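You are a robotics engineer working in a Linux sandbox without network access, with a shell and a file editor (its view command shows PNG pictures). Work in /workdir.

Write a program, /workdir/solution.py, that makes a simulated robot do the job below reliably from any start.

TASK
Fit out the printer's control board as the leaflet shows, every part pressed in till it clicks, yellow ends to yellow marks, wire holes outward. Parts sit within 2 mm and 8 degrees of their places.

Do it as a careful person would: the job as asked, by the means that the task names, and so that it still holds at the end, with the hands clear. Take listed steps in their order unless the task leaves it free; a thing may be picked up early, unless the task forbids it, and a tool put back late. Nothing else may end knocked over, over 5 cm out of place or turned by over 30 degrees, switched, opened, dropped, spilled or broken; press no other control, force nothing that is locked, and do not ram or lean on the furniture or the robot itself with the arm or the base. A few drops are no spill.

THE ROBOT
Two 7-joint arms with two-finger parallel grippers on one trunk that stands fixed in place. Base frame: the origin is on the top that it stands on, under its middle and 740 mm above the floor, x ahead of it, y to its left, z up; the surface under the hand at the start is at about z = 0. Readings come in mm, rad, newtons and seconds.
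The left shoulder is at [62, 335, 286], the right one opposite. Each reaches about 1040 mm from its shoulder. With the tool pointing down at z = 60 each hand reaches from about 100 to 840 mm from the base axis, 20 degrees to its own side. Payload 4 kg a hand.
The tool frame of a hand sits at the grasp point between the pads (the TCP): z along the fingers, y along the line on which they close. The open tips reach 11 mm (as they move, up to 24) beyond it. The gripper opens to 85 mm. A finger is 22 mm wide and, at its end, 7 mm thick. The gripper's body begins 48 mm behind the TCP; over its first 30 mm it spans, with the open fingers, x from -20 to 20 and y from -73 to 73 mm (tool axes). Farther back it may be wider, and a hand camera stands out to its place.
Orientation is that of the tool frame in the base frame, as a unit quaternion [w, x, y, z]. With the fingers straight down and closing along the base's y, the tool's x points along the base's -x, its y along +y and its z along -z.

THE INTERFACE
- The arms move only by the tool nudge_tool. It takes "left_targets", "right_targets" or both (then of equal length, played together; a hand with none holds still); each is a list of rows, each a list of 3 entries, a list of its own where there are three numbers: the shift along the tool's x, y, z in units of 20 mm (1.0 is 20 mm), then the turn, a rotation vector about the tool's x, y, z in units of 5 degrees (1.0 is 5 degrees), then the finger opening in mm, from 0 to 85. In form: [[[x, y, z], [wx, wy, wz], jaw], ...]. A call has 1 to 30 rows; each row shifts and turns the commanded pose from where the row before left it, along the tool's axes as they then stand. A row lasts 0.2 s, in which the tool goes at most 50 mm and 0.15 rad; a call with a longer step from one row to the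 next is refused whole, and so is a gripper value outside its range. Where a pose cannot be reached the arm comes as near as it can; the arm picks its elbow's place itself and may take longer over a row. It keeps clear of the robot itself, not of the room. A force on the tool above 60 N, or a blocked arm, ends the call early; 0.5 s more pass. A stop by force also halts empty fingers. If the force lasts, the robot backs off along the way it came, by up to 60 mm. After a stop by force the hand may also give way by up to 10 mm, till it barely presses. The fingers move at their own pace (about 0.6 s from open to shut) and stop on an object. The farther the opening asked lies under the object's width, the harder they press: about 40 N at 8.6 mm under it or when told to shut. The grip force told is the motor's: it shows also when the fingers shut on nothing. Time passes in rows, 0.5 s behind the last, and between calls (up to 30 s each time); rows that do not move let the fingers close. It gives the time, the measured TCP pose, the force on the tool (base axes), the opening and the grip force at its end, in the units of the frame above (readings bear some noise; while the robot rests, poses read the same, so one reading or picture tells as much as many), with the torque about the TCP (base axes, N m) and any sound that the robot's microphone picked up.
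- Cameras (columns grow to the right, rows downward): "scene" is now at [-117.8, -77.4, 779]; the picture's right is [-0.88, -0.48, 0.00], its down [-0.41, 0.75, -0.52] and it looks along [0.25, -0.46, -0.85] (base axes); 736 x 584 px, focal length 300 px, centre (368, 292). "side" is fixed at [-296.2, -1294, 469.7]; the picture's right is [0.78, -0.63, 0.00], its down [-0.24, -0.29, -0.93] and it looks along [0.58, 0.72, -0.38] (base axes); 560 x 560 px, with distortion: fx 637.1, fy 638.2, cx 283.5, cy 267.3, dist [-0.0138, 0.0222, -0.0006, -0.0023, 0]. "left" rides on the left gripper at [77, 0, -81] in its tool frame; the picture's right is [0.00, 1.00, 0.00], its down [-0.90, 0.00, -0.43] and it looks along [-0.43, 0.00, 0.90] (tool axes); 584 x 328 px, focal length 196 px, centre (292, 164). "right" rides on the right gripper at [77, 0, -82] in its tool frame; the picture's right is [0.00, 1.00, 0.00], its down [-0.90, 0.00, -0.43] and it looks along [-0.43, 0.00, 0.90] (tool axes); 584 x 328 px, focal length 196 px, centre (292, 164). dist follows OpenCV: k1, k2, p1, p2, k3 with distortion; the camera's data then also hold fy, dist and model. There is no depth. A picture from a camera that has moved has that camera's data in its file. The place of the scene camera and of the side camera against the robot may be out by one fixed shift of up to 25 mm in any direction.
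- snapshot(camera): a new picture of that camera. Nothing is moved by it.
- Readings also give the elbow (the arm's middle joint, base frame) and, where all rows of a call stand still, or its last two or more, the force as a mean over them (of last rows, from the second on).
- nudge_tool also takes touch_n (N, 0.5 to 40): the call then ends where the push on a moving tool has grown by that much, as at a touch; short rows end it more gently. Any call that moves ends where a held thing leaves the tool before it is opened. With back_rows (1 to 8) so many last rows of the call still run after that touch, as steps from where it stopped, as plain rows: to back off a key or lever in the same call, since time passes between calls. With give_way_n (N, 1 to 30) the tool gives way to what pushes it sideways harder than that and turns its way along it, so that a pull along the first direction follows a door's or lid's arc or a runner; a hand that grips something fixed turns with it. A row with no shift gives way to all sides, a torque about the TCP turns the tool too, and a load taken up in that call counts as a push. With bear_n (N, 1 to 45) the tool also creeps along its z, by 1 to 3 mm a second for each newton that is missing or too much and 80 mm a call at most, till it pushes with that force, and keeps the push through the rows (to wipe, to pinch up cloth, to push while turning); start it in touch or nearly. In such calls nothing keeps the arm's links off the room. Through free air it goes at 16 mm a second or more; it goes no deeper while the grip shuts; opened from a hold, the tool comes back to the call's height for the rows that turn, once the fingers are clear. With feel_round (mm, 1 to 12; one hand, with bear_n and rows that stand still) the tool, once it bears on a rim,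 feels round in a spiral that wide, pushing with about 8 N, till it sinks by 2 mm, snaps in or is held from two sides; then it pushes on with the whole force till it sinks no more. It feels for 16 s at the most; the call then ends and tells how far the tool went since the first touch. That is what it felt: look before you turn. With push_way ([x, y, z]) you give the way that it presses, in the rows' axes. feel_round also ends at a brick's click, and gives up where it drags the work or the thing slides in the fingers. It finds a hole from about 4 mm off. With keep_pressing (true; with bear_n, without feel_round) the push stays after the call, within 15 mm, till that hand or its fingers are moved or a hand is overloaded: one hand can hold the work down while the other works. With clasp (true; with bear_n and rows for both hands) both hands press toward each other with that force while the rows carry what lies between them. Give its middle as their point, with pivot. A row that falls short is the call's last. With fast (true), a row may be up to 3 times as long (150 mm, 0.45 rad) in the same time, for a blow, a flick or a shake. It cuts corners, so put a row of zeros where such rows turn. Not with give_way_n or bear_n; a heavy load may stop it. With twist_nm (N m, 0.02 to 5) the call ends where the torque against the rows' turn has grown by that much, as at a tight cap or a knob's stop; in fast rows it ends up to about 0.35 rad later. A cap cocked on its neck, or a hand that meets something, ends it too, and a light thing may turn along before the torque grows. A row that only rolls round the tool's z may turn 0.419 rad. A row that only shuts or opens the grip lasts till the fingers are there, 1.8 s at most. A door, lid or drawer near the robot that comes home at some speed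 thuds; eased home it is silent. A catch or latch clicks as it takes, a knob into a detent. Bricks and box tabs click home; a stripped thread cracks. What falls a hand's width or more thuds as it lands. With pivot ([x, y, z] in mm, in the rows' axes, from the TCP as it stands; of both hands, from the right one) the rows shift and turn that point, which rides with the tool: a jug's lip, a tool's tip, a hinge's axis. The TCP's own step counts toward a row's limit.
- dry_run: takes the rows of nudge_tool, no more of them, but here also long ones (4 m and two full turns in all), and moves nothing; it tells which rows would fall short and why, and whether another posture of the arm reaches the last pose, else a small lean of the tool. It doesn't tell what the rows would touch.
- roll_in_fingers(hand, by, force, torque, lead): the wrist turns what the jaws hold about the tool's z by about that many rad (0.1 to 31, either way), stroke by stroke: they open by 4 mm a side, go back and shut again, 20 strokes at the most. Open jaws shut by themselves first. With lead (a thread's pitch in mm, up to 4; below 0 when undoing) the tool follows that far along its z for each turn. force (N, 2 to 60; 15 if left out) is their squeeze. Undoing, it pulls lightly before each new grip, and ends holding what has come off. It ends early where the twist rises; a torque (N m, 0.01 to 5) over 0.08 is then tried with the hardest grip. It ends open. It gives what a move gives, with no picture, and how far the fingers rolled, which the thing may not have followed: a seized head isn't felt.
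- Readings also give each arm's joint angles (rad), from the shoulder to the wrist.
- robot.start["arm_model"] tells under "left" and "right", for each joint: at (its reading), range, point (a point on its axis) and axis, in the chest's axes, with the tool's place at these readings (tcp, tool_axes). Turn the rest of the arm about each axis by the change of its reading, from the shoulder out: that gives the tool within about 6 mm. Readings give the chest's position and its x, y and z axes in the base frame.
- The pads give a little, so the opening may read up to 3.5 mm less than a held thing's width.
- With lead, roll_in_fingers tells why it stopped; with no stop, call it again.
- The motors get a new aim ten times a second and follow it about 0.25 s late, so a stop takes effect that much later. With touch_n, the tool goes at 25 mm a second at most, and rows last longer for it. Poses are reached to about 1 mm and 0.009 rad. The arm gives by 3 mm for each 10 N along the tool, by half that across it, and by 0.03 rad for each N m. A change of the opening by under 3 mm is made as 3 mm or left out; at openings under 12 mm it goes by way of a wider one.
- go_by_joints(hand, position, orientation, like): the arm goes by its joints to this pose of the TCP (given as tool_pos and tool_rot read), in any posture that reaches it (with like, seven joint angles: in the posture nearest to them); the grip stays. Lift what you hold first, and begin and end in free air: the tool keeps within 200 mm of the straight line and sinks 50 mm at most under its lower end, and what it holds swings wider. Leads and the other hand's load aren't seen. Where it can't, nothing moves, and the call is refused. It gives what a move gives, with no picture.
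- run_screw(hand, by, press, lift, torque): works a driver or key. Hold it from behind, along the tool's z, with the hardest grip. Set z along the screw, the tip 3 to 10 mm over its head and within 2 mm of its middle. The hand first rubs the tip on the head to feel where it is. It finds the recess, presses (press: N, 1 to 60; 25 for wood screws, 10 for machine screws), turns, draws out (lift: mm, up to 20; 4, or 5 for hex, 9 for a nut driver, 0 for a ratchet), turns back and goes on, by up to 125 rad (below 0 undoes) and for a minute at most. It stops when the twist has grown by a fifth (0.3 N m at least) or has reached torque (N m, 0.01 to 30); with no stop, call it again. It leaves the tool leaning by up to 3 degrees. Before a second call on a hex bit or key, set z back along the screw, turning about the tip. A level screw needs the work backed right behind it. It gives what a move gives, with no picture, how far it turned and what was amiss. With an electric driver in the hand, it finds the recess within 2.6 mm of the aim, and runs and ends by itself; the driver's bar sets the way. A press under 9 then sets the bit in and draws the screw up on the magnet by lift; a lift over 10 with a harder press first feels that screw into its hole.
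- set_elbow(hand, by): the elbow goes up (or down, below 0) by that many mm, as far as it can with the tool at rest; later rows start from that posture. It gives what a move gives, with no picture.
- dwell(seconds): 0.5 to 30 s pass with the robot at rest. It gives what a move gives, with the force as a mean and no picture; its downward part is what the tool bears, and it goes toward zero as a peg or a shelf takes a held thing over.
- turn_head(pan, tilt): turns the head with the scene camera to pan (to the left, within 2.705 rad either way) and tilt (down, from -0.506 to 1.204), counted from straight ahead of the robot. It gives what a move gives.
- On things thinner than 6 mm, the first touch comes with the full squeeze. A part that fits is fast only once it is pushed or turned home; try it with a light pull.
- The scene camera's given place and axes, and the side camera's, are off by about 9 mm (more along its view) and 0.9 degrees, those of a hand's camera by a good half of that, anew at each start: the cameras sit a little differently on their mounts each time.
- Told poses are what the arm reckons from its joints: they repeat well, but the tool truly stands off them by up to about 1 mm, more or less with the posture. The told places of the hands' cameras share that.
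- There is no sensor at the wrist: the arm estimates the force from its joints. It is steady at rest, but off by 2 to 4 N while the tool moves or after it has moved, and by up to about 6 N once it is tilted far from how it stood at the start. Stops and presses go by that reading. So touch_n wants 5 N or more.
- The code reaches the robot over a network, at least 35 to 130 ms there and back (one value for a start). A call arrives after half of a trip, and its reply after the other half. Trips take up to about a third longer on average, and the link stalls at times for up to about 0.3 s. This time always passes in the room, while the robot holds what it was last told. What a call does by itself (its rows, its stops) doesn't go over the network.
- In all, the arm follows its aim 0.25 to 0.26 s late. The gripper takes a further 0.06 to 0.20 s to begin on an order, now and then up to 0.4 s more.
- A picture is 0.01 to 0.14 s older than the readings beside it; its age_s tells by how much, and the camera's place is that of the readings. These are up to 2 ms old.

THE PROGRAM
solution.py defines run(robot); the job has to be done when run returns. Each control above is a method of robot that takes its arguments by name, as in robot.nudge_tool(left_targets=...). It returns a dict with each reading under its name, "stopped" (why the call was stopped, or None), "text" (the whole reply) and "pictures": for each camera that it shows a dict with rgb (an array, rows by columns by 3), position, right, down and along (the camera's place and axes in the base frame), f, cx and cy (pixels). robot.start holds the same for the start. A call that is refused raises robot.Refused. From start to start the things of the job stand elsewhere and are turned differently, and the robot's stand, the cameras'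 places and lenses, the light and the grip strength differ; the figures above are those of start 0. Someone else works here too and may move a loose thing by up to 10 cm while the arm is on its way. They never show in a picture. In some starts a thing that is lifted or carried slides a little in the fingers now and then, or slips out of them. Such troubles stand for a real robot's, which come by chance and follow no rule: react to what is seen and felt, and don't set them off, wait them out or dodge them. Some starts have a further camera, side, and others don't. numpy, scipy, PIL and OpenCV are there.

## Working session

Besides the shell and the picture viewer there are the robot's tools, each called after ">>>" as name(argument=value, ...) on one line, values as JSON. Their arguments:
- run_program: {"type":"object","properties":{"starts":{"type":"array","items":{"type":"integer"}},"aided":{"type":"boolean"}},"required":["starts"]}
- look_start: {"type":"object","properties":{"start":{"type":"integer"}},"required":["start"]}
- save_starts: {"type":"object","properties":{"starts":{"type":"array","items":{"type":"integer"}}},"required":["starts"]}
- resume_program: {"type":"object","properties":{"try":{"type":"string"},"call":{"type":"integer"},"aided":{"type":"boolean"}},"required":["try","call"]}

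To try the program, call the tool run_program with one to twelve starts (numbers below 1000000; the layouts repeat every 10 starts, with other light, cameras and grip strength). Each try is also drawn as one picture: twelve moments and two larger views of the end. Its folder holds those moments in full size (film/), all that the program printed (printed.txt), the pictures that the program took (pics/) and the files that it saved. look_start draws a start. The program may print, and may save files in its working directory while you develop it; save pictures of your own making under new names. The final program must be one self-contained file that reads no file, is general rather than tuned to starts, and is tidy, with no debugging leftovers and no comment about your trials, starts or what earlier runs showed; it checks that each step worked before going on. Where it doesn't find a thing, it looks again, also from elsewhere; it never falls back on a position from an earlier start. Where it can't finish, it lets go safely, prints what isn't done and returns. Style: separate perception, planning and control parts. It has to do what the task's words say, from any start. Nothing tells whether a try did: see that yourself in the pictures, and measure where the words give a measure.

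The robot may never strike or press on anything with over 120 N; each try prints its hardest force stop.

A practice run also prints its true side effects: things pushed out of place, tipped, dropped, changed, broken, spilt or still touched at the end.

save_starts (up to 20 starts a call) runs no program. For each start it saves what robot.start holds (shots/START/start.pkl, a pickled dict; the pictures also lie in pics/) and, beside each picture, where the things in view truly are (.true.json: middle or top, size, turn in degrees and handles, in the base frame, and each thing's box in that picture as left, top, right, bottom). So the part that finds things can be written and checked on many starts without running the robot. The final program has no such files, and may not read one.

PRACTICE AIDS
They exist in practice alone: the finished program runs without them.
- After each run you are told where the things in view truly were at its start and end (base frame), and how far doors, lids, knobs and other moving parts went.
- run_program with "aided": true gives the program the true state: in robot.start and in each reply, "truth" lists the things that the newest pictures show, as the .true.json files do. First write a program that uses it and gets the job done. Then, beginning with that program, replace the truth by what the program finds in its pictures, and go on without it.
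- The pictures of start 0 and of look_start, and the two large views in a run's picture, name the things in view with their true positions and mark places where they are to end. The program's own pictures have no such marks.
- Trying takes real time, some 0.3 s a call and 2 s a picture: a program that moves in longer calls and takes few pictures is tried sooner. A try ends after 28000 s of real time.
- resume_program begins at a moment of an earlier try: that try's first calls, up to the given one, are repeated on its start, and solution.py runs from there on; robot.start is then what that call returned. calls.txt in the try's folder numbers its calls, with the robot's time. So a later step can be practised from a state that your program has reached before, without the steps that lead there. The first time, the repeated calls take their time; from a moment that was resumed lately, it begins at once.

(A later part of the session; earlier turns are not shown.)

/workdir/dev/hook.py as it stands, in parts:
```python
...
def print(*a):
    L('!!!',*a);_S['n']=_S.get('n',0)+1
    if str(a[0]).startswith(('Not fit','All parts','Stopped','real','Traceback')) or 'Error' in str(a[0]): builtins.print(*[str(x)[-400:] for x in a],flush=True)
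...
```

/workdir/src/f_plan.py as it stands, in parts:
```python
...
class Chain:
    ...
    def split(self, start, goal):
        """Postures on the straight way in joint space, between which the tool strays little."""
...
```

>>> run_program(starts=[40,41,42,43,44,45,46,47,48,59])

```text
start 40: the program ran to its end; ended at 6876 s after 3405 calls; force stops 0; side effects: none; picture: runs/032_start40/film.png
truly, at the start (base frame, mm): stepper driver middle [417.0, -192.0, 7.0], turned 49.0 degrees; stepper driver middle [424.0, -365.0, 7.0], turned 24.0 degrees; stepper driver middle [408.0, -408.0, 11.0], turned 83.0 degrees; stepper driver middle [322.0, -328.0, 11.0], turned 50.0 degrees; extruder driver middle [333.0, -113.0, 7.0], turned -85.0 degrees; blade fuse middle [375.0, -690.0, 3.0], turned 108.0 degrees; blade fuse middle [358.0, -498.0, 3.0], turned -17.0 degrees; blade fuse middle [182.0, -902.0, 3.0], turned -89.0 degrees; wide terminal block middle [367.0, -305.0, 7.0], turned -101.0 degrees; wide terminal block middle [89.0, -889.0, 7.0], turned 110.0 degrees; narrow terminal block middle [114.0, -608.0, 6.0], turned 147.0 degrees; narrow terminal block middle [347.0, -608.0, 6.0], turned 30.0 degrees; plug-in relay middle [92.0, -133.0, 8.0], turned -164.0 degrees; radio module middle [46.0, -510.0, 8.0], turned 140.0 degrees; fan bridge middle [383.0, -822.0, 16.0], turned -95.0 degrees; thing middle [555.0, -20.0, 83.0], turned 90.0 degrees
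truly, at the end (base frame, mm): stepper driver middle [281.0, -420.0, 40.0], turned -90.0 degrees; stepper driver middle [281.0, -480.0, 40.0], turned -90.0 degrees; stepper driver middle [281.0, -510.0, 40.0], turned -89.0 degrees; stepper driver middle [281.0, -450.0, 40.0], turned -90.0 degrees; extruder driver middle [281.0, -540.0, 40.0], turned -90.0 degrees; blade fuse middle [241.0, -402.0, 38.0], turned -90.0 degrees; blade fuse middle [241.0, -426.0, 38.0], turned -90.0 degrees; blade fuse middle [241.0, -450.0, 38.0], turned -90.0 degrees; wide terminal block middle [197.0, -414.0, 39.0], turned -91.0 degrees; wide terminal block middle [197.0, -458.0, 39.0], turned -90.0 degrees; narrow terminal block middle [197.0, -542.0, 39.0], turned -89.0 degrees; narrow terminal block middle [197.0, -502.0, 39.0], turned -90.0 degrees; plug-in relay middle [466.0, 0.0, 11.0], turned 139.0 degrees; radio module middle [241.0, -550.0, 35.0], turned -90.0 degrees; fan bridge middle [281.0, -480.0, 46.0], turned -90.0 degrees; parts holder middle [220.0, -720.0, 7.0], turned -90.0 degrees
RELAY: the right hand lost its part
RELAY: the right hand lost its part
RELAY: no relay was found
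RELAY: no relay was found
Not fitted: RELAY (relay)

start 41: the program ran to its end; ended at 1999 s after 1094 calls; force stops 0; side effects: none; picture: runs/032_start41/film.png
truly, at the start (base frame, mm): stepper driver middle [218.0, -186.0, 7.0], turned -101.0 degrees; stepper driver middle [55.0, -91.0, 7.0], turned 119.0 degrees; stepper driver middle [431.0, -814.0, 11.0], turned -129.0 degrees; stepper driver middle [19.0, -624.0, 11.0], turned -20.0 degrees; extruder driver middle [345.0, -246.0, 7.0], turned 77.0 degrees; blade fuse middle [342.0, -751.0, 3.0], turned -54.0 degrees; blade fuse middle [256.0, -383.0, 3.0], turned 179.0 degrees; blade fuse middle [261.0, -810.0, 3.0], turned -93.0 degrees; wide terminal block middle [32.0, -414.0, 7.0], turned 93.0 degrees; wide terminal block middle [112.0, -662.0, 7.0], turned -99.0 degrees; narrow terminal block middle [5.0, -539.0, 6.0], turned 94.0 degrees; narrow terminal block middle [366.0, -820.0, 6.0], turned 19.0 degrees; plug-in relay middle [349.0, -496.0, 8.0], turned -48.0 degrees; radio module middle [46.0, -569.0, 8.0], turned 148.0 degrees; fan bridge middle [328.0, -625.0, 16.0], turned -87.0 degrees; parts holder middle [170.0, -770.0, 7.0], turned -90.0 degrees
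truly, at the end (base frame, mm): stepper driver middle [231.0, -530.0, 40.0], turned -90.0 degrees; stepper driver middle [231.0, -560.0, 40.0], turned -90.0 degrees; stepper driver middle [231.0, -500.0, 40.0], turned -90.0 degrees; stepper driver middle [231.0, -470.0, 40.0], turned -90.0 degrees; extruder driver middle [231.0, -590.0, 40.0], turned -90.0 degrees; blade fuse middle [191.0, -452.0, 38.0], turned -90.0 degrees; blade fuse middle [191.0, -476.0, 38.0], turned -90.0 degrees; blade fuse middle [191.0, -500.0, 38.0], turned -90.0 degrees; wide terminal block middle [147.0, -464.0, 39.0], turned -90.0 degrees; wide terminal block middle [147.0, -508.0, 39.0], turned -90.0 degrees; narrow terminal block middle [147.0, -552.0, 39.0], turned -90.0 degrees; narrow terminal block middle [147.0, -592.0, 39.0], turned -90.0 degrees; plug-in relay middle [189.0, -560.0, 39.0], turned 90.0 degrees; radio module middle [191.0, -600.0, 36.0], turned -90.0 degrees; fan bridge middle [231.0, -530.0, 46.0], turned 90.0 degrees; parts holder middle [170.0, -770.0, 7.0], turned -90.0 degrees
Y: the stepper driver no longer lies as it was seen
E: the right hand lost its part
RELAY: the right hand lost its part
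All parts are fitted.

start 42: the program ran to its end; ended at 1885 s after 1002 calls; force stops 0; side effects: none; picture: runs/032_start42/film.png
truly, at the start (base frame, mm): stepper driver middle [373.0, -98.0, 7.0], turned 26.0 degrees; stepper driver middle [372.0, -69.0, 7.0], turned -14.0 degrees; stepper driver middle [130.0, -297.0, 11.0], turned -73.0 degrees; stepper driver middle [346.0, -282.0, 11.0], turned -130.0 degrees; extruder driver middle [126.0, 142.0, 7.0], turned 161.0 degrees; blade fuse middle [148.0, -395.0, 3.0], turned 29.0 degrees; blade fuse middle [127.0, -42.0, 3.0], turned -173.0 degrees; blade fuse middle [96.0, -395.0, 3.0], turned 143.0 degrees; wide terminal block middle [98.0, -122.0, 7.0], turned 68.0 degrees; wide terminal block middle [450.0, -563.0, 7.0], turned -34.0 degrees; narrow terminal block middle [389.0, -181.0, 6.0], turned 104.0 degrees; narrow terminal block middle [355.0, -655.0, 6.0], turned 152.0 degrees; plug-in relay middle [133.0, -190.0, 8.0], turned 79.0 degrees; radio module middle [160.0, -656.0, 8.0], turned 46.0 degrees; fan bridge middle [334.0, -499.0, 20.0], turned -90.0 degrees; leaflet middle [555.0, -186.0, 133.0], turned -100.0 degrees
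truly, at the end (base frame, mm): stepper driver middle [281.0, -280.0, 40.0], turned -90.0 degrees; stepper driver middle [281.0, -310.0, 40.0], turned -90.0 degrees; stepper driver middle [281.0, -250.0, 40.0], turned -90.0 degrees; stepper driver middle [281.0, -220.0, 40.0], turned -89.0 degrees; extruder driver middle [281.0, -340.0, 40.0], turned -90.0 degrees; blade fuse middle [241.0, -202.0, 38.0], turned 90.0 degrees; blade fuse middle [241.0, -226.0, 38.0], turned 90.0 degrees; blade fuse middle [241.0, -250.0, 38.0], turned 90.0 degrees; wide terminal block middle [197.0, -214.0, 39.0], turned -89.0 degrees; wide terminal block middle [197.0, -258.0, 39.0], turned -90.0 degrees; narrow terminal block middle [197.0, -342.0, 39.0], turned -90.0 degrees; narrow terminal block middle [197.0, -302.0, 39.0], turned -89.0 degrees; plug-in relay middle [239.0, -310.0, 39.0], turned 90.0 degrees; radio module middle [241.0, -350.0, 36.0], turned -90.0 degrees; fan bridge middle [281.0, -280.0, 46.0], turned 90.0 degrees; parts holder middle [220.0, -520.0, 7.0], turned -90.0 degrees
Y: the right hand lost its part
Y: the right hand lost its part
All parts are fitted.

start 43: the program ran to its end; ended at 1806 s after 976 calls; force stops 0; side effects: none; picture: runs/032_start43/film.png
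truly, at the start (base frame, mm): stepper driver middle [65.0, -97.0, 7.0], turned 60.0 degrees; stepper driver middle [399.0, -196.0, 7.0], turned 65.0 degrees; stepper driver middle [349.0, -131.0, 11.0], turned 84.0 degrees; stepper driver middle [78.0, -144.0, 11.0], turned 159.0 degrees; extruder driver middle [100.0, 106.0, 7.0], turned -18.0 degrees; blade fuse middle [361.0, -349.0, 3.0], turned 127.0 degrees; blade fuse middle [337.0, -35.0, 3.0], turned 133.0 degrees; blade fuse middle [75.0, -422.0, 3.0], turned -147.0 degrees; wide terminal block middle [222.0, -58.0, 10.0], turned 151.0 degrees; wide terminal block middle [299.0, -343.0, 7.0], turned -35.0 degrees; narrow terminal block middle [387.0, 7.0, 6.0], turned -88.0 degrees; narrow terminal block middle [354.0, -287.0, 6.0], turned -6.0 degrees; plug-in relay middle [106.0, -208.0, 8.0], turned 90.0 degrees; radio module middle [62.0, -198.0, 8.0], turned -70.0 degrees; fan bridge middle [319.0, -482.0, 16.0], turned 89.0 degrees; thing middle [525.0, -620.0, 83.0], turned 90.0 degrees
truly, at the end (base frame, mm): stepper driver middle [281.0, -210.0, 40.0], turned -90.0 degrees; stepper driver middle [281.0, -150.0, 40.0], turned -89.0 degrees; stepper driver middle [281.0, -120.0, 40.0], turned -89.0 degrees; stepper driver middle [281.0, -180.0, 41.0], turned -90.0 degrees; extruder driver middle [281.0, -240.0, 40.0], turned -91.0 degrees; blade fuse middle [241.0, -102.0, 38.0], turned 90.0 degrees; blade fuse middle [241.0, -126.0, 38.0], turned 90.0 degrees; blade fuse middle [241.0, -150.0, 38.0], turned 90.0 degrees; wide terminal block middle [197.0, -158.0, 39.0], turned -89.0 degrees; wide terminal block middle [197.0, -114.0, 39.0], turned -90.0 degrees; narrow terminal block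 middle [197.0, -202.0, 39.0], turned -90.0 degrees; narrow terminal block middle [197.0, -242.0, 39.0], turned -90.0 degrees; plug-in relay middle [239.0, -210.0, 39.0], turned 90.0 degrees; radio module middle [241.0, -250.0, 36.0], turned -90.0 degrees; fan bridge middle [281.0, -180.0, 46.0], turned -90.0 degrees; broken fan middle [305.0, 600.0, 8.0], turned -102.0 degrees
All parts are fitted.

start 44: the program ran to its end; ended at 2103 s after 1110 calls; force stops 0; side effects: none; picture: runs/032_start44/film.png
truly, at the start (base frame, mm): stepper driver middle [185.0, -63.0, 13.0], turned 72.0 degrees; stepper driver middle [289.0, 10.0, 7.0], turned 148.0 degrees; stepper driver middle [81.0, -32.0, 11.0], turned 149.0 degrees; stepper driver middle [316.0, -261.0, 15.0], turned 115.0 degrees; extruder driver middle [312.0, 124.0, 7.0], turned -70.0 degrees; blade fuse middle [351.0, -561.0, 3.0], turned -81.0 degrees; blade fuse middle [373.0, 136.0, 3.0], turned -115.0 degrees; blade fuse middle [220.0, -543.0, 3.0], turned -169.0 degrees; wide terminal block middle [360.0, -193.0, 7.0], turned -138.0 degrees; wide terminal block middle [172.0, -570.0, 7.0], turned 66.0 degrees; narrow terminal block middle [321.0, 200.0, 6.0], turned 175.0 degrees; narrow terminal block middle [362.0, -291.0, 6.0], turned 155.0 degrees; plug-in relay middle [103.0, 136.0, 8.0], turned -55.0 degrees; radio module middle [140.0, -112.0, 8.0], turned -90.0 degrees; fan bridge middle [360.0, -428.0, 16.0], turned 75.0 degrees; leaflet middle [498.0, -106.0, 133.0], turned -91.0 degrees
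truly, at the end (base frame, mm): stepper driver middle [281.0, -210.0, 40.0], turned -90.0 degrees; stepper driver middle [281.0, -180.0, 40.0], turned -90.0 degrees; stepper driver middle [281.0, -150.0, 40.0], turned -90.0 degrees; stepper driver middle [281.0, -120.0, 40.0], turned -90.0 degrees; extruder driver middle [281.0, -240.0, 40.0], turned -91.0 degrees; blade fuse middle [241.0, -102.0, 38.0], turned 90.0 degrees; blade fuse middle [241.0, -126.0, 38.0], turned 90.0 degrees; blade fuse middle [241.0, -150.0, 38.0], turned 90.0 degrees; wide terminal block middle [197.0, -158.0, 39.0], turned -90.0 degrees; wide terminal block middle [197.0, -114.0, 39.0], turned -90.0 degrees; narrow terminal block middle [197.0, -202.0, 39.0], turned -90.0 degrees; narrow terminal block middle [197.0, -242.0, 39.0], turned -89.0 degrees; plug-in relay middle [239.0, -210.0, 39.0], turned 90.0 degrees; radio module middle [241.0, -250.0, 36.0], turned -90.0 degrees; fan bridge middle [281.0, -180.0, 46.0], turned -90.0 degrees; broken fan middle [305.0, 600.0, 8.0], turned -102.0 degrees
Y: the stepper driver did not click in
FANS: the fan bridge no longer lies as it was seen
All parts are fitted.

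start 45: the program ran to its end; ended at 1822 s after 1003 calls; force stops 0; side effects: none; picture: runs/032_start45/film.png
truly, at the start (base frame, mm): stepper driver middle [88.0, -97.0, 7.0], turned -170.0 degrees; stepper driver middle [141.0, -421.0, 15.0], turned 41.0 degrees; stepper driver middle [62.0, -581.0, 11.0], turned 127.0 degrees; stepper driver middle [39.0, -777.0, 11.0], turned -99.0 degrees; extruder driver middle [-13.0, -227.0, 7.0], turned 139.0 degrees; blade fuse middle [277.0, -384.0, 3.0], turned 17.0 degrees; blade fuse middle [27.0, -169.0, 3.0], turned 122.0 degrees; blade fuse middle [28.0, -821.0, 3.0], turned 142.0 degrees; wide terminal block middle [306.0, -585.0, 7.0], turned -86.0 degrees; wide terminal block middle [74.0, -702.0, 7.0], turned -127.0 degrees; narrow terminal block middle [-16.0, -365.0, 6.0], turned -20.0 degrees; narrow terminal block middle [269.0, -791.0, 6.0], turned 111.0 degrees; plug-in relay middle [320.0, -398.0, 8.0], turned 175.0 degrees; radio module middle [57.0, -513.0, 8.0], turned -116.0 degrees; fan bridge middle [320.0, -797.0, 16.0], turned 90.0 degrees; thing middle [505.0, -70.0, 83.0], turned 90.0 degrees
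truly, at the end (base frame, mm): stepper driver middle [231.0, -500.0, 40.0], turned -90.0 degrees; stepper driver middle [231.0, -470.0, 40.0], turned -90.0 degrees; stepper driver middle [231.0, -560.0, 40.0], turned -90.0 degrees; stepper driver middle [231.0, -530.0, 40.0], turned -89.0 degrees; extruder driver middle [231.0, -590.0, 40.0], turned -90.0 degrees; blade fuse middle [191.0, -452.0, 38.0], turned -90.0 degrees; blade fuse middle [191.0, -476.0, 38.0], turned -90.0 degrees; blade fuse middle [191.0, -500.0, 38.0], turned -90.0 degrees; wide terminal block middle [147.0, -464.0, 39.0], turned -90.0 degrees; wide terminal block middle [147.0, -508.0, 39.0], turned -90.0 degrees; narrow terminal block middle [147.0, -592.0, 39.0], turned -90.0 degrees; narrow terminal block middle [147.0, -552.0, 39.0], turned -90.0 degrees; plug-in relay middle [189.0, -560.0, 39.0], turned -90.0 degrees; radio module middle [191.0, -600.0, 36.0], turned -90.0 degrees; fan bridge middle [231.0, -530.0, 46.0], turned 90.0 degrees; parts holder middle [170.0, -770.0, 7.0], turned -90.0 degrees
Z1: the right hand found no way to [ 210. -530.   89.]
15A: the 15 A fuse no longer lies as it was seen
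All parts are fitted.

start 46: the program ran to its end; ended at 2608 s after 1371 calls; force stops 0; side effects: none; picture: runs/032_start46/film.png
truly, at the start (base frame, mm): stepper driver middle [239.0, -309.0, 7.0], turned 153.0 degrees; stepper driver middle [53.0, -410.0, 7.0], turned 51.0 degrees; stepper driver middle [52.0, -470.0, 11.0], turned 41.0 degrees; stepper driver middle [346.0, -506.0, 11.0], turned -74.0 degrees; extruder driver middle [272.0, -255.0, 7.0], turned -98.0 degrees; blade fuse middle [63.0, -521.0, 3.0], turned 17.0 degrees; blade fuse middle [306.0, -630.0, 3.0], turned 50.0 degrees; blade fuse middle [203.0, -652.0, 6.0], turned -70.0 degrees; wide terminal block middle [299.0, -418.0, 7.0], turned 137.0 degrees; wide terminal block middle [40.0, -746.0, 7.0], turned -100.0 degrees; narrow terminal block middle [4.0, -570.0, 6.0], turned -2.0 degrees; narrow terminal block middle [19.0, -667.0, 6.0], turned -91.0 degrees; plug-in relay middle [279.0, -490.0, 8.0], turned -84.0 degrees; radio module middle [270.0, -584.0, 12.0], turned 165.0 degrees; fan bridge middle [320.0, -752.0, 16.0], turned -85.0 degrees; thing middle [505.0, -70.0, 83.0], turned 90.0 degrees
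truly, at the end (base frame, mm): stepper driver middle [231.0, -560.0, 40.0], turned -90.0 degrees; stepper driver middle [231.0, -470.0, 40.0], turned -90.0 degrees; stepper driver middle [231.0, -530.0, 40.0], turned -90.0 degrees; stepper driver middle [231.0, -500.0, 40.0], turned -91.0 degrees; extruder driver middle [231.0, -590.0, 40.0], turned -89.0 degrees; blade fuse middle [191.0, -452.0, 38.0], turned -90.0 degrees; blade fuse middle [191.0, -476.0, 38.0], turned -90.0 degrees; blade fuse middle [191.0, -500.0, 38.0], turned -90.0 degrees; wide terminal block middle [147.0, -464.0, 39.0], turned -90.0 degrees; wide terminal block middle [147.0, -508.0, 39.0], turned -91.0 degrees; narrow terminal block middle [147.0, -592.0, 39.0], turned -90.0 degrees; narrow terminal block middle [147.0, -552.0, 39.0], turned -90.0 degrees; plug-in relay middle [189.0, -560.0, 39.0], turned -90.0 degrees; radio module middle [191.0, -600.0, 37.0], turned -90.0 degrees; fan bridge middle [231.0, -530.0, 46.0], turned 90.0 degrees; parts holder middle [170.0, -770.0, 7.0], turned -90.0 degrees
E: the right hand lost its part
RADIO: the fingers did not close rightly on the radio module
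RADIO: the right hand lost its part
RADIO: the right hand lost its part
RADIO: the right hand lost its part
RADIO: the radio module no longer lies as it was seen
FANS: the right hand lost its part
All parts are fitted.

start 47: the program ran to its end; ended at 2098 s after 1076 calls; force stops 0; side effects: none; picture: runs/032_start47/film.png
truly, at the start (base frame, mm): stepper driver middle [106.0, 161.0, 7.0], turned -85.0 degrees; stepper driver middle [398.0, 41.0, 7.0], turned 85.0 degrees; stepper driver middle [326.0, -113.0, 11.0], turned 131.0 degrees; stepper driver middle [439.0, -415.0, 11.0], turned -122.0 degrees; extruder driver middle [109.0, 2.0, 7.0], turned 119.0 degrees; blade fuse middle [299.0, -465.0, 3.0], turned 92.0 degrees; blade fuse middle [147.0, -167.0, 3.0], turned -135.0 degrees; blade fuse middle [375.0, -451.0, 3.0], turned 93.0 degrees; wide terminal block middle [395.0, -123.0, 7.0], turned -136.0 degrees; wide terminal block middle [105.0, -210.0, 7.0], turned 154.0 degrees; narrow terminal block middle [329.0, 102.0, 6.0], turned -55.0 degrees; narrow terminal block middle [355.0, -174.0, 6.0], turned -107.0 degrees; plug-in relay middle [93.0, 45.0, 8.0], turned -19.0 degrees; radio module middle [389.0, -334.0, 8.0], turned -31.0 degrees; fan bridge middle [43.0, -482.0, 16.0], turned -93.0 degrees; leaflet middle [549.0, -145.0, 133.0], turned -96.0 degrees
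truly, at the end (base frame, mm): stepper driver middle [281.0, -210.0, 40.0], turned -91.0 degrees; stepper driver middle [281.0, -120.0, 40.0], turned -90.0 degrees; stepper driver middle [281.0, -150.0, 40.0], turned -90.0 degrees; stepper driver middle [281.0, -180.0, 40.0], turned -91.0 degrees; extruder driver middle [281.0, -240.0, 40.0], turned -89.0 degrees; blade fuse middle [241.0, -102.0, 38.0], turned 90.0 degrees; blade fuse middle [241.0, -126.0, 38.0], turned 90.0 degrees; blade fuse middle [241.0, -150.0, 38.0], turned 90.0 degrees; wide terminal block middle [197.0, -158.0, 39.0], turned -90.0 degrees; wide terminal block middle [197.0, -114.0, 39.0], turned -89.0 degrees; narrow terminal block middle [197.0, -202.0, 39.0], turned -90.0 degrees; narrow terminal block middle [197.0, -242.0, 39.0], turned -90.0 degrees; plug-in relay middle [239.0, -210.0, 39.0], turned 90.0 degrees; radio module middle [241.0, -250.0, 36.0], turned -90.0 degrees; fan bridge middle [281.0, -180.0, 46.0], turned -90.0 degrees; broken fan middle [305.0, 600.0, 8.0], turned -102.0 degrees
E: the extruder driver did not click in
E: the left hand lost its part
All parts are fitted.

start 48: the program ran to its end; ended at 2059 s after 1026 calls; force stops 0; side effects: none; picture: runs/032_start48/film.png
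truly, at the start (base frame, mm): stepper driver middle [355.0, -41.0, 7.0], turned 164.0 degrees; stepper driver middle [134.0, -71.0, 7.0], turned 16.0 degrees; stepper driver middle [207.0, -310.0, 11.0], turned -170.0 degrees; stepper driver middle [117.0, -147.0, 11.0], turned -22.0 degrees; extruder driver middle [112.0, -222.0, 7.0], turned -85.0 degrees; blade fuse middle [380.0, -485.0, 3.0], turned 90.0 degrees; blade fuse middle [303.0, -69.0, 11.0], turned 176.0 degrees; blade fuse middle [350.0, -167.0, 3.0], turned 79.0 degrees; wide terminal block middle [405.0, -190.0, 7.0], turned -110.0 degrees; wide terminal block middle [396.0, -340.0, 7.0], turned -104.0 degrees; narrow terminal block middle [129.0, -265.0, 6.0], turned -10.0 degrees; narrow terminal block middle [141.0, -385.0, 6.0], turned -74.0 degrees; plug-in relay middle [131.0, 171.0, 8.0], turned 29.0 degrees; radio module middle [337.0, -287.0, 8.0], turned 90.0 degrees; fan bridge middle [307.0, -430.0, 20.0], turned -85.0 degrees; thing middle [525.0, -620.0, 83.0], turned 90.0 degrees
truly, at the end (base frame, mm): stepper driver middle [281.0, -120.0, 40.0], turned -90.0 degrees; stepper driver middle [281.0, -210.0, 40.0], turned -90.0 degrees; stepper driver middle [281.0, -180.0, 40.0], turned -90.0 degrees; stepper driver middle [281.0, -150.0, 40.0], turned -90.0 degrees; extruder driver middle [281.0, -240.0, 40.0], turned -90.0 degrees; blade fuse middle [241.0, -102.0, 38.0], turned 90.0 degrees; blade fuse middle [241.0, -126.0, 38.0], turned 90.0 degrees; blade fuse middle [241.0, -150.0, 38.0], turned 90.0 degrees; wide terminal block middle [197.0, -158.0, 39.0], turned -90.0 degrees; wide terminal block middle [197.0, -114.0, 39.0], turned -90.0 degrees; narrow terminal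 block middle [197.0, -242.0, 39.0], turned -90.0 degrees; narrow terminal block middle [197.0, -202.0, 39.0], turned -89.0 degrees; plug-in relay middle [239.0, -210.0, 39.0], turned -90.0 degrees; radio module middle [241.0, -250.0, 36.0], turned -90.0 degrees; fan bridge middle [281.0, -180.0, 46.0], turned 90.0 degrees; broken fan middle [305.0, 600.0, 8.0], turned -102.0 degrees
All parts are fitted.

start 59: the program ran to its end; ended at 2808 s after 1395 calls; force stops 0; side effects: none; picture: runs/032_start59/film.png
truly, at the start (base frame, mm): stepper driver middle [336.0, -83.0, 7.0], turned -161.0 degrees; stepper driver middle [62.0, -26.0, 7.0], turned -135.0 degrees; stepper driver middle [395.0, -118.0, 11.0], turned 44.0 degrees; stepper driver middle [329.0, -255.0, 11.0], turned -117.0 degrees; extruder driver middle [151.0, -114.0, 7.0], turned 76.0 degrees; blade fuse middle [251.0, -604.0, 3.0], turned -84.0 degrees; blade fuse middle [347.0, 13.0, 3.0], turned 165.0 degrees; blade fuse middle [44.0, -252.0, 3.0], turned -162.0 degrees; wide terminal block middle [334.0, 141.0, 7.0], turned -4.0 degrees; wide terminal block middle [385.0, -252.0, 7.0], turned 122.0 degrees; narrow terminal block middle [306.0, 75.0, 6.0], turned 87.0 degrees; narrow terminal block middle [358.0, -185.0, 6.0], turned 154.0 degrees; plug-in relay middle [141.0, 207.0, 8.0], turned 74.0 degrees; radio module middle [243.0, -350.0, 16.0], turned 89.0 degrees; fan bridge middle [371.0, -547.0, 16.0], turned -72.0 degrees; leaflet middle [541.0, -163.0, 133.0], turned -94.0 degrees
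truly, at the end (base frame, mm): stepper driver middle [281.0, -180.0, 40.0], turned -91.0 degrees; stepper driver middle [281.0, -150.0, 40.0], turned -90.0 degrees; stepper driver middle [281.0, -210.0, 40.0], turned -91.0 degrees; stepper driver middle [281.0, -120.0, 40.0], turned -91.0 degrees; extruder driver middle [281.0, -240.0, 40.0], turned -90.0 degrees; blade fuse middle [241.0, -102.0, 38.0], turned 90.0 degrees; blade fuse middle [241.0, -126.0, 38.0], turned 90.0 degrees; blade fuse middle [241.0, -150.0, 38.0], turned 90.0 degrees; wide terminal block middle [197.0, -114.0, 39.0], turned -90.0 degrees; wide terminal block middle [197.0, -158.0, 39.0], turned -90.0 degrees; narrow terminal block middle [197.0, -202.0, 39.0], turned -90.0 degrees; narrow terminal block middle [197.0, -242.0, 39.0], turned -89.0 degrees; plug-in relay middle [239.0, -210.0, 39.0], turned 90.0 degrees; radio module middle [241.0, -250.0, 37.0], turned -91.0 degrees; fan bridge middle [281.0, -180.0, 46.0], turned -90.0 degrees; broken fan middle [305.0, 600.0, 8.0], turned -102.0 degrees
20A: the fingers closed beside the 20 A fuse
solution.py:510: RuntimeWarning: invalid value encountered in cast
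  cv2.fillConvexPoly(ids, np.rint(polygon).astype(np.int32), len(table), cv2.LINE_8, 4)
20A: the right hand found no way to [ -24. -261.   37.]
20A: the 20 A fuse did not click in
20A: the fingers closed beside the 20 A fuse
All parts are fitted.
```

```bash
cd /workdir && cp solution.py dev/solution_032.py && ls runs/032_start40 | head; ls runs/032_start40/pics | wc -l; head -c 1500 runs/032_start40/calls.txt; grep -n -i "thud\|left the\|slip" runs/032_start40/calls.txt | head -20
```

```text
calls.txt
film
film.png
pics
printed.txt
solution.py
1658
1 7.0 s go_by_joints
2 13.9 s go_by_joints
3 16.6 s go_by_joints
4 16.7 s snapshot
5 18.6 s nudge_tool
6 18.7 s snapshot
7 20.6 s nudge_tool
8 20.7 s snapshot
9 25.2 s go_by_joints
10 25.4 s snapshot
11 27.1 s nudge_tool
12 27.2 s snapshot
13 29.9 s go_by_joints
14 35.3 s go_by_joints
15 40.8 s go_by_joints
16 40.9 s snapshot
17 43.1 s go_by_joints
18 45.4 s go_by_joints
19 47.5 s go_by_joints
20 51.4 s go_by_joints
21 53.3 s go_by_joints
22 54.1 s nudge_tool
23 54.2 s snapshot
24 59.4 s go_by_joints
25 60.9 s go_by_joints
26 65.9 s go_by_joints
27 66.0 s snapshot
28 71.7 s go_by_joints
29 74.7 s go_by_joints
30 74.8 s snapshot
31 78.1 s go_by_joints
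32 81.8 s go_by_joints
33 81.9 s snapshot
34 86.1 s go_by_joints
35 87.0 s nudge_tool
36 87.1 s snapshot
37 91.1 s go_by_joints
38 93.5 s go_by_joints
39 96.9 s go_by_joints
40 98.5 s go_by_joints
41 98.6 s snapshot
42 120.2 s go_by_joints
43 123.3 s go_by_joints
44 124.3 s nudge_tool
45 124.5 s snapshot
46 125.8 s nudge_tool
47 129.7 s go_by_joints
48 131.2 s go_by_joints
49 132.2 s nudge_tool
50 132.4 s snapshot
51 133.7 s nudge_tool
52 135.2 s go_by_joints
53 138.7 s go_by_joints
54 139.9 s nudge_tool
55 140.0 s snapshot
56 147.8 s nudge_tool
57 147.9 s snapshot
58 149.5 s nudge_tool
59 149.6 s snapshot
60 151.6 s nudge_tool
61 151.7 s snapshot
62 153.5 s nudge_tool
63 153.6 s snapshot
64 154.9 s nudge_tool
65 159.1 s go_by_joints
66 161.4 s go_by_joints
67 162.6 s nudge_tool
68 162.7 s snapshot
69 165.1 s nudge_tool
70 165.2 
```

View /workdir/runs/032_start40/film.png

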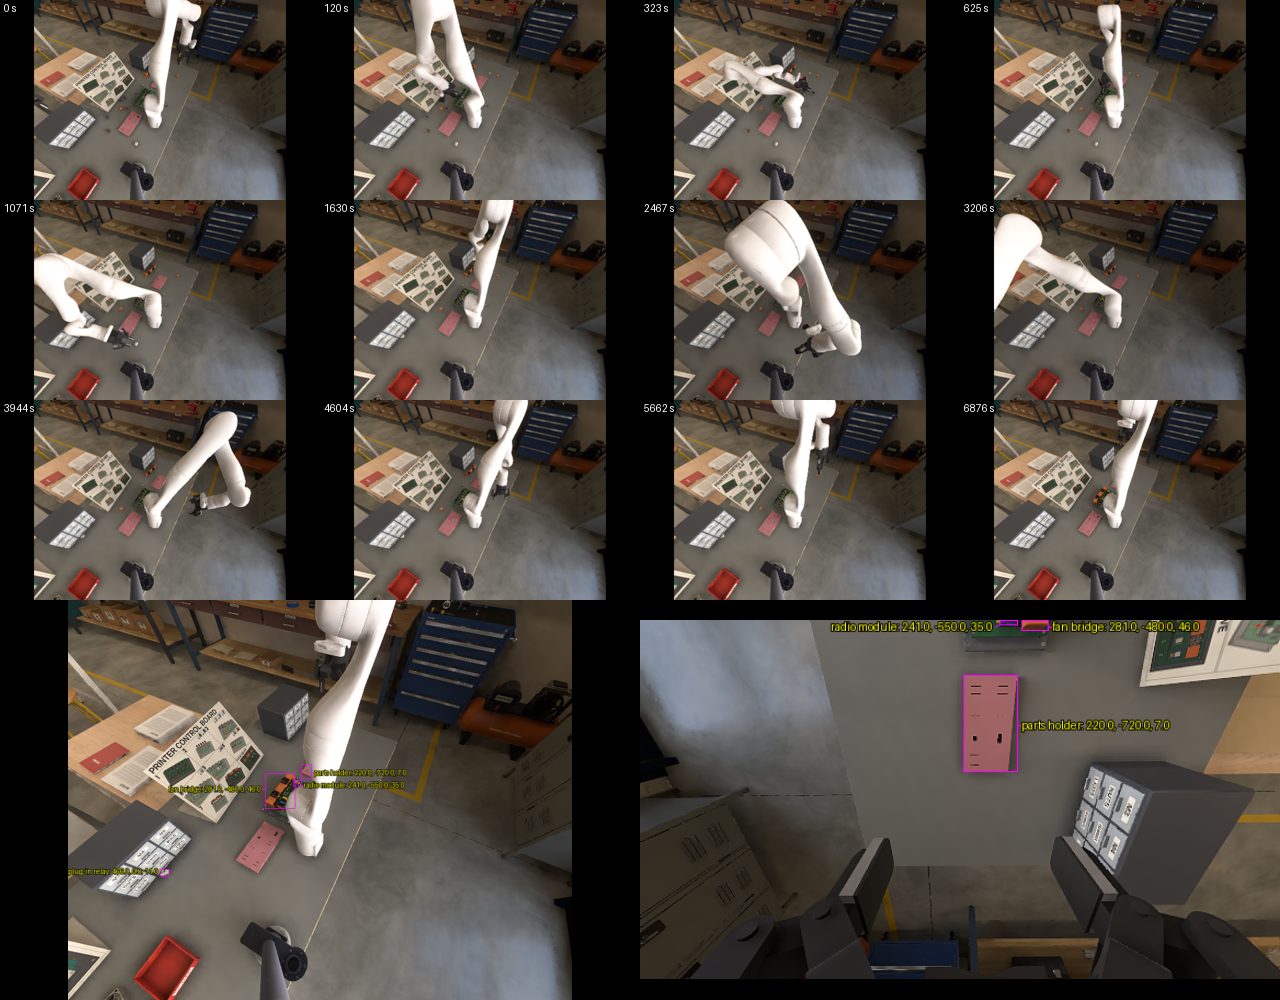

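```bash
cd /workdir/runs/032_start40 && cat printed.txt; ls pics | head -5; cat pics/$(ls pics | grep json | head -1); echo; python3 - <<'EOF'
import json,glob,numpy as np
for f in sorted(glob.glob('pics/*.json'),key=lambda f:int(f.split('/')[1].split('_')[0]))[150:290]:
    j=json.load(open(f));p=np.array(j['position']);a=np.array(j['along']);t=p-a*p[2]/a[2]
    print(f[5:-5],p.round(),t[:2].round(),end=' | ')
EOF
```

```text
RELAY: the right hand lost its part
RELAY: the right hand lost its part
RELAY: no relay was found
RELAY: no relay was found
Not fitted: RELAY (relay)
000_left.json
000_left.png
000_right.json
000_right.png
000_scene.json
{"position": [383.4, -2.5, 440.8], "right": [-0.0008, 1.0, 0.0003], "down": [0.9024, 0.0006, 0.431], "along": [0.431, 0.0006, -0.9024], "f": 196.1, "cx": 292.0, "cy": 164.0, "age_s": 0.117}
699_right [  81. -247.  138.] [  48. -301.] | 717_right [ -45. -498.  168.] [ -74. -445.] | 721_right [-126. -302.  169.] [ -74. -271.] | 723_right [ -59. -407.  164.] [ -59. -406.] | 725_right [-137. -378.  169.] [-107. -327.] | 733_right [  80. -507.  168.] [ 110. -453.] | 741_right [-123. -249.  169.] [ -71. -218.] | 743_right [-139. -402.  169.] [ -88. -371.] | 749_right [ -76. -188.  168.] [ -16. -188.] | 751_right [ -97. -312.  170.] [ -37. -312.] | 753_right [ -62. -267.  164.] [ -61. -267.] | 758_right [-146. -344.  168.] [-116. -396.] | 762_right [  -2. -520.  169.] [  51. -490.] | 764_right [ -80. -421.  209.] [ -80. -421.] | 766_right [-142. -457.  169.] [ -91. -427.] | 768_right [-124. -303.  169.] [ -72. -273.] | 770_right [-122. -253.  169.] [ -71. -223.] | 772_right [ -76. -192.  169.] [ -16. -191.] | 774_right [ -78. -442.  169.] [ -17. -441.] | 777_right [ -95. -315.  208.] [ -95. -315.] | 779_right [ -61. -271.  163.] [ -61. -271.]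 | 781_right [ -72. -488.  168.] [ -12. -487.] | 783_right [-117. -298.  169.] [ -65. -269.] | 785_right [   8. -517.  168.] [  59. -486.] | 787_right [-125. -377.  168.] [ -95. -324.] | 789_right [ -96. -449.  169.] [ -97. -389.] | 793_right [-124. -245.  169.] [ -72. -214.] | 800_right [ -23. -170.  209.] [ -22. -170.] | 807_right [-133. -369.  169.] [ -80. -399.] | 809_right [ -64. -263.  163.] [ -64. -263.] | 815_right [ -79. -183.  169.] [ -18. -183.] | 817_right [-102. -200.  169.] [ -42. -199.] | 819_right [-125. -305.  162.] [-124. -304.] | 824_right [-168. -123.  106.] [-168. -231.] | 828_right [ 82. -50. 217.] [  84. -270.] | 833_right [-104. -440.  168.] [-103. -380.] | 835_right [  22. -531.  169.] [  22. -470.] | 837_right [-133. -366.  169.] [-102. -315.] | 841_right [ -76. -229.  169.] [ -16. -229.] | 843_right [-123. -291.  169.] [ -71. -261.] | 851_right [ -99. -647.  136.] [-155. -680.] | 853_right [   8. -680.  107.] [ -86. -733.] | 858_right [-195. -615.  106.] [-141. -708.] | 860_right [-168. -693.  136.] [-112. -725.] | 862_right [ -30. -561.  137.] [   2. -618.] | 867_right [-184. -136.  219.] [   9. -246.] | 871_right [-162. -322.  195.] [-128. -261.] | 879_right [351. -62. 233.] [352. -61.] | 881_right [351. 120. 220.] [ 351. -101.] | 886_right [ 202. -326.  195.] [ 142. -291.] | 892_right [ 142. -130.  194.] [ 107. -189.] | 894_right [179.   0. 194.] [145. -59.] | 896_right [  92. -150.  243.] [152. -50.] | 899_right [ 207. -302.  169.] [ 156. -332.] | 906_right [ 330. -604.  193.] [ 329. -604.] | 908_right [ 329. -704.  193.] [ 329. -704.] | 910_right [ 386. -768.  203.] [ 434. -685.] | 916_right [185. -34. 169.] [124. -35.] | 922_right [-84.  96. 193.] [-84.  96.] | 930_right [ 226. -562.  253.] [ 226. -562.] | 932_right [ 226. -714.  252.] [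 226. -713.] | 937_right [ 214. -701.  253.] [ 214. -700.] | 939_right [ 213. -851.  252.] [ 214. -850.] | 942_right [ 215. -252.  253.] [ 214. -250.] | 944_right [ 214. -101.  253.] [ 214. -101.] | 950_right [-113. -239.  169.] [ -62. -208.] | 955_right [ -13. -165.  208.] [ -12. -164.] | 957_right [ -68. -178.  169.] [  -7. -177.] | 959_right [ -69. -427.  170.] [  -9. -426.] | 961_right [ -88. -300.  208.] [ -87. -300.] | 967_right [ -96. -614.  136.] [-160. -614.] | 969_right [ -73. -719.  107.] [-166. -664.] | 971_right [ -42. -640.  107.] [-136. -587.] | 979_right [214.  49. 252.] [215.  49.] | 987_right [-193. -246.  163.] [-193. -245.] | 989_right [ -62. -260.  163.] [ -63. -259.] | 998_right [-109. -116.  163.] [-109. -115.] | 1006_right [-111. -327.  163.] [-110. -327.] | 1008_right [-122. -198.  163.] [-122. -199.] | 1010_right [-137. -417.  169.] [ -85. -446.] | 1012_right [-151. -264.  169.] [ -99. -293.] | 1022_right [  -5. -510.  168.] [  47. -480.] | 1024_right [ -82. -482.  169.] [ -23. -481.] | 1026_right [-101. -354.  208.] [-101. -354.] | 1028_right [-125. -354.  163.] [-125. -353.] | 1032_right [-123. -142.  164.] [-122. -142.] | 1034_right [-138. -247.  164.] [-139. -247.] | 1036_right [-167. -290.  164.] [-167. -289.] | 1038_right [-196. -215.  163.] [-196. -215.] | 1040_right [-135. -322.  169.] [-105. -269.] | 1051_right [ -23. -171.  208.] [ -23. -171.] | 1056_right [ -86. -251.  208.] [ -87. -250.] | 1058_right [ -79. -183.  169.] [ -18. -183.] | 1061_right [ -99. -307.  209.] [ -98. -307.] | 1070_right [-100. -445.  169.] [ -99. -385.] | 1072_right [  24. -537.  169.] [  24. -477.] | 1076_right [-118. -297.  169.] [ -67. -266.] | 1078_right [-129. -374.  169.] [-100. -321.] | 1082_right [ -68. -515.  169.] [ -38. -462.] | 1084_right [-135. -321.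  168.] [-105. -270.] | 1095_right [ -23. -171.  208.] [ -22. -170.] | 1101_right [ -86. -251.  208.] [ -87. -250.] | 1103_right [-100. -308.  208.] [ -99. -307.] | 1105_right [ -79. -182.  169.] [ -19. -183.] | 1117_right [ -72. -487.  169.] [ -13. -486.] | 1119_right [-117. -299.  169.] [ -66. -268.] | 1121_right [-134. -452.  169.] [ -82. -421.] | 1123_right [   6. -515.  169.] [  57. -485.] | 1125_right [ -73. -417.  208.] [ -73. -416.] | 1129_right [ -69. -179.  169.] [  -9. -179.] | 1131_right [-124. -364.  170.] [ -72. -395.] | 1133_right [ -76. -245.  208.] [ -77. -244.] | 1142_right [  49. -197.  163.] [  50. -196.] | 1144_right [-139. -211.  169.] [ -87. -240.] | 1151_right [ -74. -494.  169.] [ -13. -494.] | 1153_right [-118. -304.  169.] [ -66. -275.] | 1166_right [   5. -523.  169.] [  57. -493.] | 1173_right [ -74. -423.  208.] [ -74. -423.] | 1175_right [-129. -383.  169.] [ -99. -330.] | 1180_right [-166.  -83.  164.] [-167.  -82.] | 1189_right [ -61. -130.  136.] [-126. -130.] | 1191_right [-124. -147.  164.] [-125. -147.] | 1198_right [-110. -196.  169.] [ -59. -166.] | 1200_right [-184. -197.  169.] [-154. -145.] | 1204_right [ -71. -180.  168.] [ -10. -181.] | 1206_right [-126. -366.  169.] [ -74. -396.] | 1208_right [ -78. -248.  208.] [ -78. -248.] | 1213_right [  46. -199.  163.] [  47. -199.] | 1218_right [-140. -212.  169.] [ -88. -242.] | 1220_right [-130. -417.  169.] [ -78. -446.] | 1222_right [-145. -262.  168.] [ -93. -292.] | 1234_right [   1. -512.  168.] [  52. -480.] | 1236_right [ -78. -482.  169.] [ -18. -481.] | 1238_right [ -96. -355.  208.] [ -95. -356.] | 1242_right [-125. -148.  163.] [-124. -148.] | 1244_right [-168.  -84.  163.] [-168.  -83.] | 1254_right [ -61. -131.  136.] [-126. -131.] | 1256_right [-114. -135.  136.] [-171.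 -103.] | 1258_right [-119. -169.  182.] [-194. -125.] | 1264_right [-133. -222.  163.] [-134. -222.] | 
```

```bash
cd /workdir/runs/032_start40 && python3 - <<'EOF'
import json,glob,numpy as np
for f in sorted(glob.glob('pics/*.json'),key=lambda f:int(f.split('/')[1].split('_')[0]))[112:152]:
    j=json.load(open(f));p=np.array(j['position']);a=np.array(j['along']);t=p-a*p[2]/a[2]
    print(f[5:-5],p.round(),t[:2].round())
EOF
cat > /workdir/dev/vp.py <<'EOF'
# vp.py 32.40 a,b,c cols scale : tiles the framework's pictures by call number
import sys,glob,cv2,numpy as np
r,s=sys.argv[1].split('.');d=glob.glob(f'/workdir/runs/{int(r):03d}_start{s}')[0]
cols=int(sys.argv[3]) if len(sys.argv)>3 else 3;sc=float(sys.argv[4]) if len(sys.argv)>4 else 1
ims=[]
for n in sys.argv[2].split(','):
    f=glob.glob(f'{d}/pics/{int(n):03d}_*.png')[0];im=cv2.resize(cv2.imread(f),None,fx=sc,fy=sc,interpolation=cv2.INTER_AREA if sc<1 else cv2.INTER_CUBIC)
    cv2.putText(im,n,(4,16),0,0.55,(0,255,255),2);ims.append(im)
while len(ims)%cols: ims.append(ims[0]*0)
cv2.imwrite('/workdir/pics/m.png',np.vstack([np.hstack(ims[i:i+cols]) for i in range(0,len(ims),cols)]))
EOF
```

```text
493_right [ 240. -531.   99.] [ 240. -370.]
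510_right [  -0. -620.  106.] [ -56. -525.]
512_right [ 151. -620.  151.] [ 151. -464.]
514_right [-117. -542.  152.] [ -40. -408.]
520_right [ 336. -520.  126.] [ 401. -408.]
522_right [ 282. -425.  137.] [ 339. -393.]
524_right [ 336. -591.  107.] [ 429. -537.]
530_right [ 431. -521.  141.] [ 362. -501.]
532_right [ 430. -521.  105.] [ 379. -505.]
537_right [ 380. -352.  130.] [ 380. -419.]
541_right [ 380. -352.  140.] [ 380. -423.]
546_right [ 379. -498.  155.] [ 380. -410.]
549_right [ 380. -470.  133.] [ 380. -395.]
555_right [ 362. -442.  141.] [ 362. -290.]
558_right [ 242. -555.  118.] [ 242. -372.]
560_right [ 241. -555.  101.] [ 242. -397.]
577_right [ 177. -935.  126.] [ 178. -806.]
579_right [  73. -915.  107.] [ 128. -821.]
581_right [ 259. -968.  106.] [ 258. -860.]
590_right [ 179. -835.  156.] [ 182. -922.]
592_right [ 179. -863.  133.] [ 181. -937.]
598_right [ 361. -443.  142.] [ 362. -291.]
601_right [ 241. -580.  117.] [ 241. -398.]
603_right [ 241. -580.  100.] [ 241. -425.]
617_right [ 276. -500.  195.] [ 177. -327.]
622_right [ 286. -336.  169.] [ 256. -387.]
627_right [ 192. -161.  164.] [ 191. -162.]
634_right [  62. -173.  164.] [  62. -173.]
639_right [120. -24. 163.] [120. -23.]
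646_right [ 157. -114.  158.] [  74. -138.]
648_right [ 132. -122.  136.] [  61. -142.]
662_right [ 245. -384.  195.] [ 210. -324.]
664_right [ 209. -198.  169.] [ 158. -167.]
669_right [ -20. -184.  163.] [ -20. -184.]
671_right [ 101. -188.  163.] [ 101. -187.]
679_right [ 202. -322.  169.] [ 149. -351.]
688_right [ -85. -331.  168.] [ -33. -361.]
697_right [  94. -226.  162.] [  55. -290.]
699_right [  81. -247.  138.] [  48. -301.]
717_right [ -45. -498.  168.] [ -74. -445.]
```

```bash
cd /workdir && python3 dev/vp.py 32.40 627,634,639,646,648,662,664,669,671,679,688,697,699,717,721 3 0.85; sed -n 640,720p runs/032_start40/calls.txt | awk '{printf "%s:%s:%s ", $1,$2,substr($4,1,2)}'
```

```text
640:1182.8:go 641:1183.8:nu 642:1183.9:sn 643:1186.3:nu 644:1186.4:sn 645:1187.4:nu 646:1189.0:nu 647:1190.1:nu 648:1191.9:dr 649:1195.5:dr 650:1196.5:nu 651:1199.2:go 652:1201.8:go 653:1203.2:nu 654:1205.0:nu 655:1206.0:nu 656:1207.7:go 657:1214.5:go 658:1221.4:go 659:1222.7:go 660:1223.8:nu 661:1223.9:sn 662:1225.2:nu 663:1229.5:go 664:1230.5:nu 665:1230.6:sn 666:1232.1:nu 667:1232.2:sn 668:1234.1:nu 669:1234.2:sn 670:1235.7:nu 671:1237.3:go 672:1245.2:go 673:1253.0:go 674:1254.7:go 675:1255.7:nu 676:1255.8:sn 677:1257.5:nu 678:1259.1:go 679:1266.5:go 680:1268.9:go 681:1271.4:go 682:1276.2:go 683:1277.3:nu 684:1277.4:sn 685:1279.2:nu 686:1279.3:sn 687:1280.7:nu 688:1282.7:go 689:1285.0:go 690:1287.3:go 691:1288.4:nu 692:1288.5:sn 693:1290.0:nu 694:1290.1:sn 695:1292.0:nu 696:1292.1:sn 697:1295.7:nu 698:1297.2:go 699:1298.6:go 700:1299.6:nu 701:1299.7:sn 702:1301.0:nu 703:1304.9:go 704:1305.9:nu 705:1306.0:sn 706:1307.7:nu 707:1307.8:sn 708:1309.4:nu 709:1309.5:sn 710:1311.4:nu 711:1311.5:sn 712:1314.1:nu 713:1314.2:sn 714:1316.0:nu 715:1316.2:sn 716:1318.5:nu 717:1318.6:sn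 718:1320.3:nu 719:1320.4:sn 720:1322.1:nu 
```

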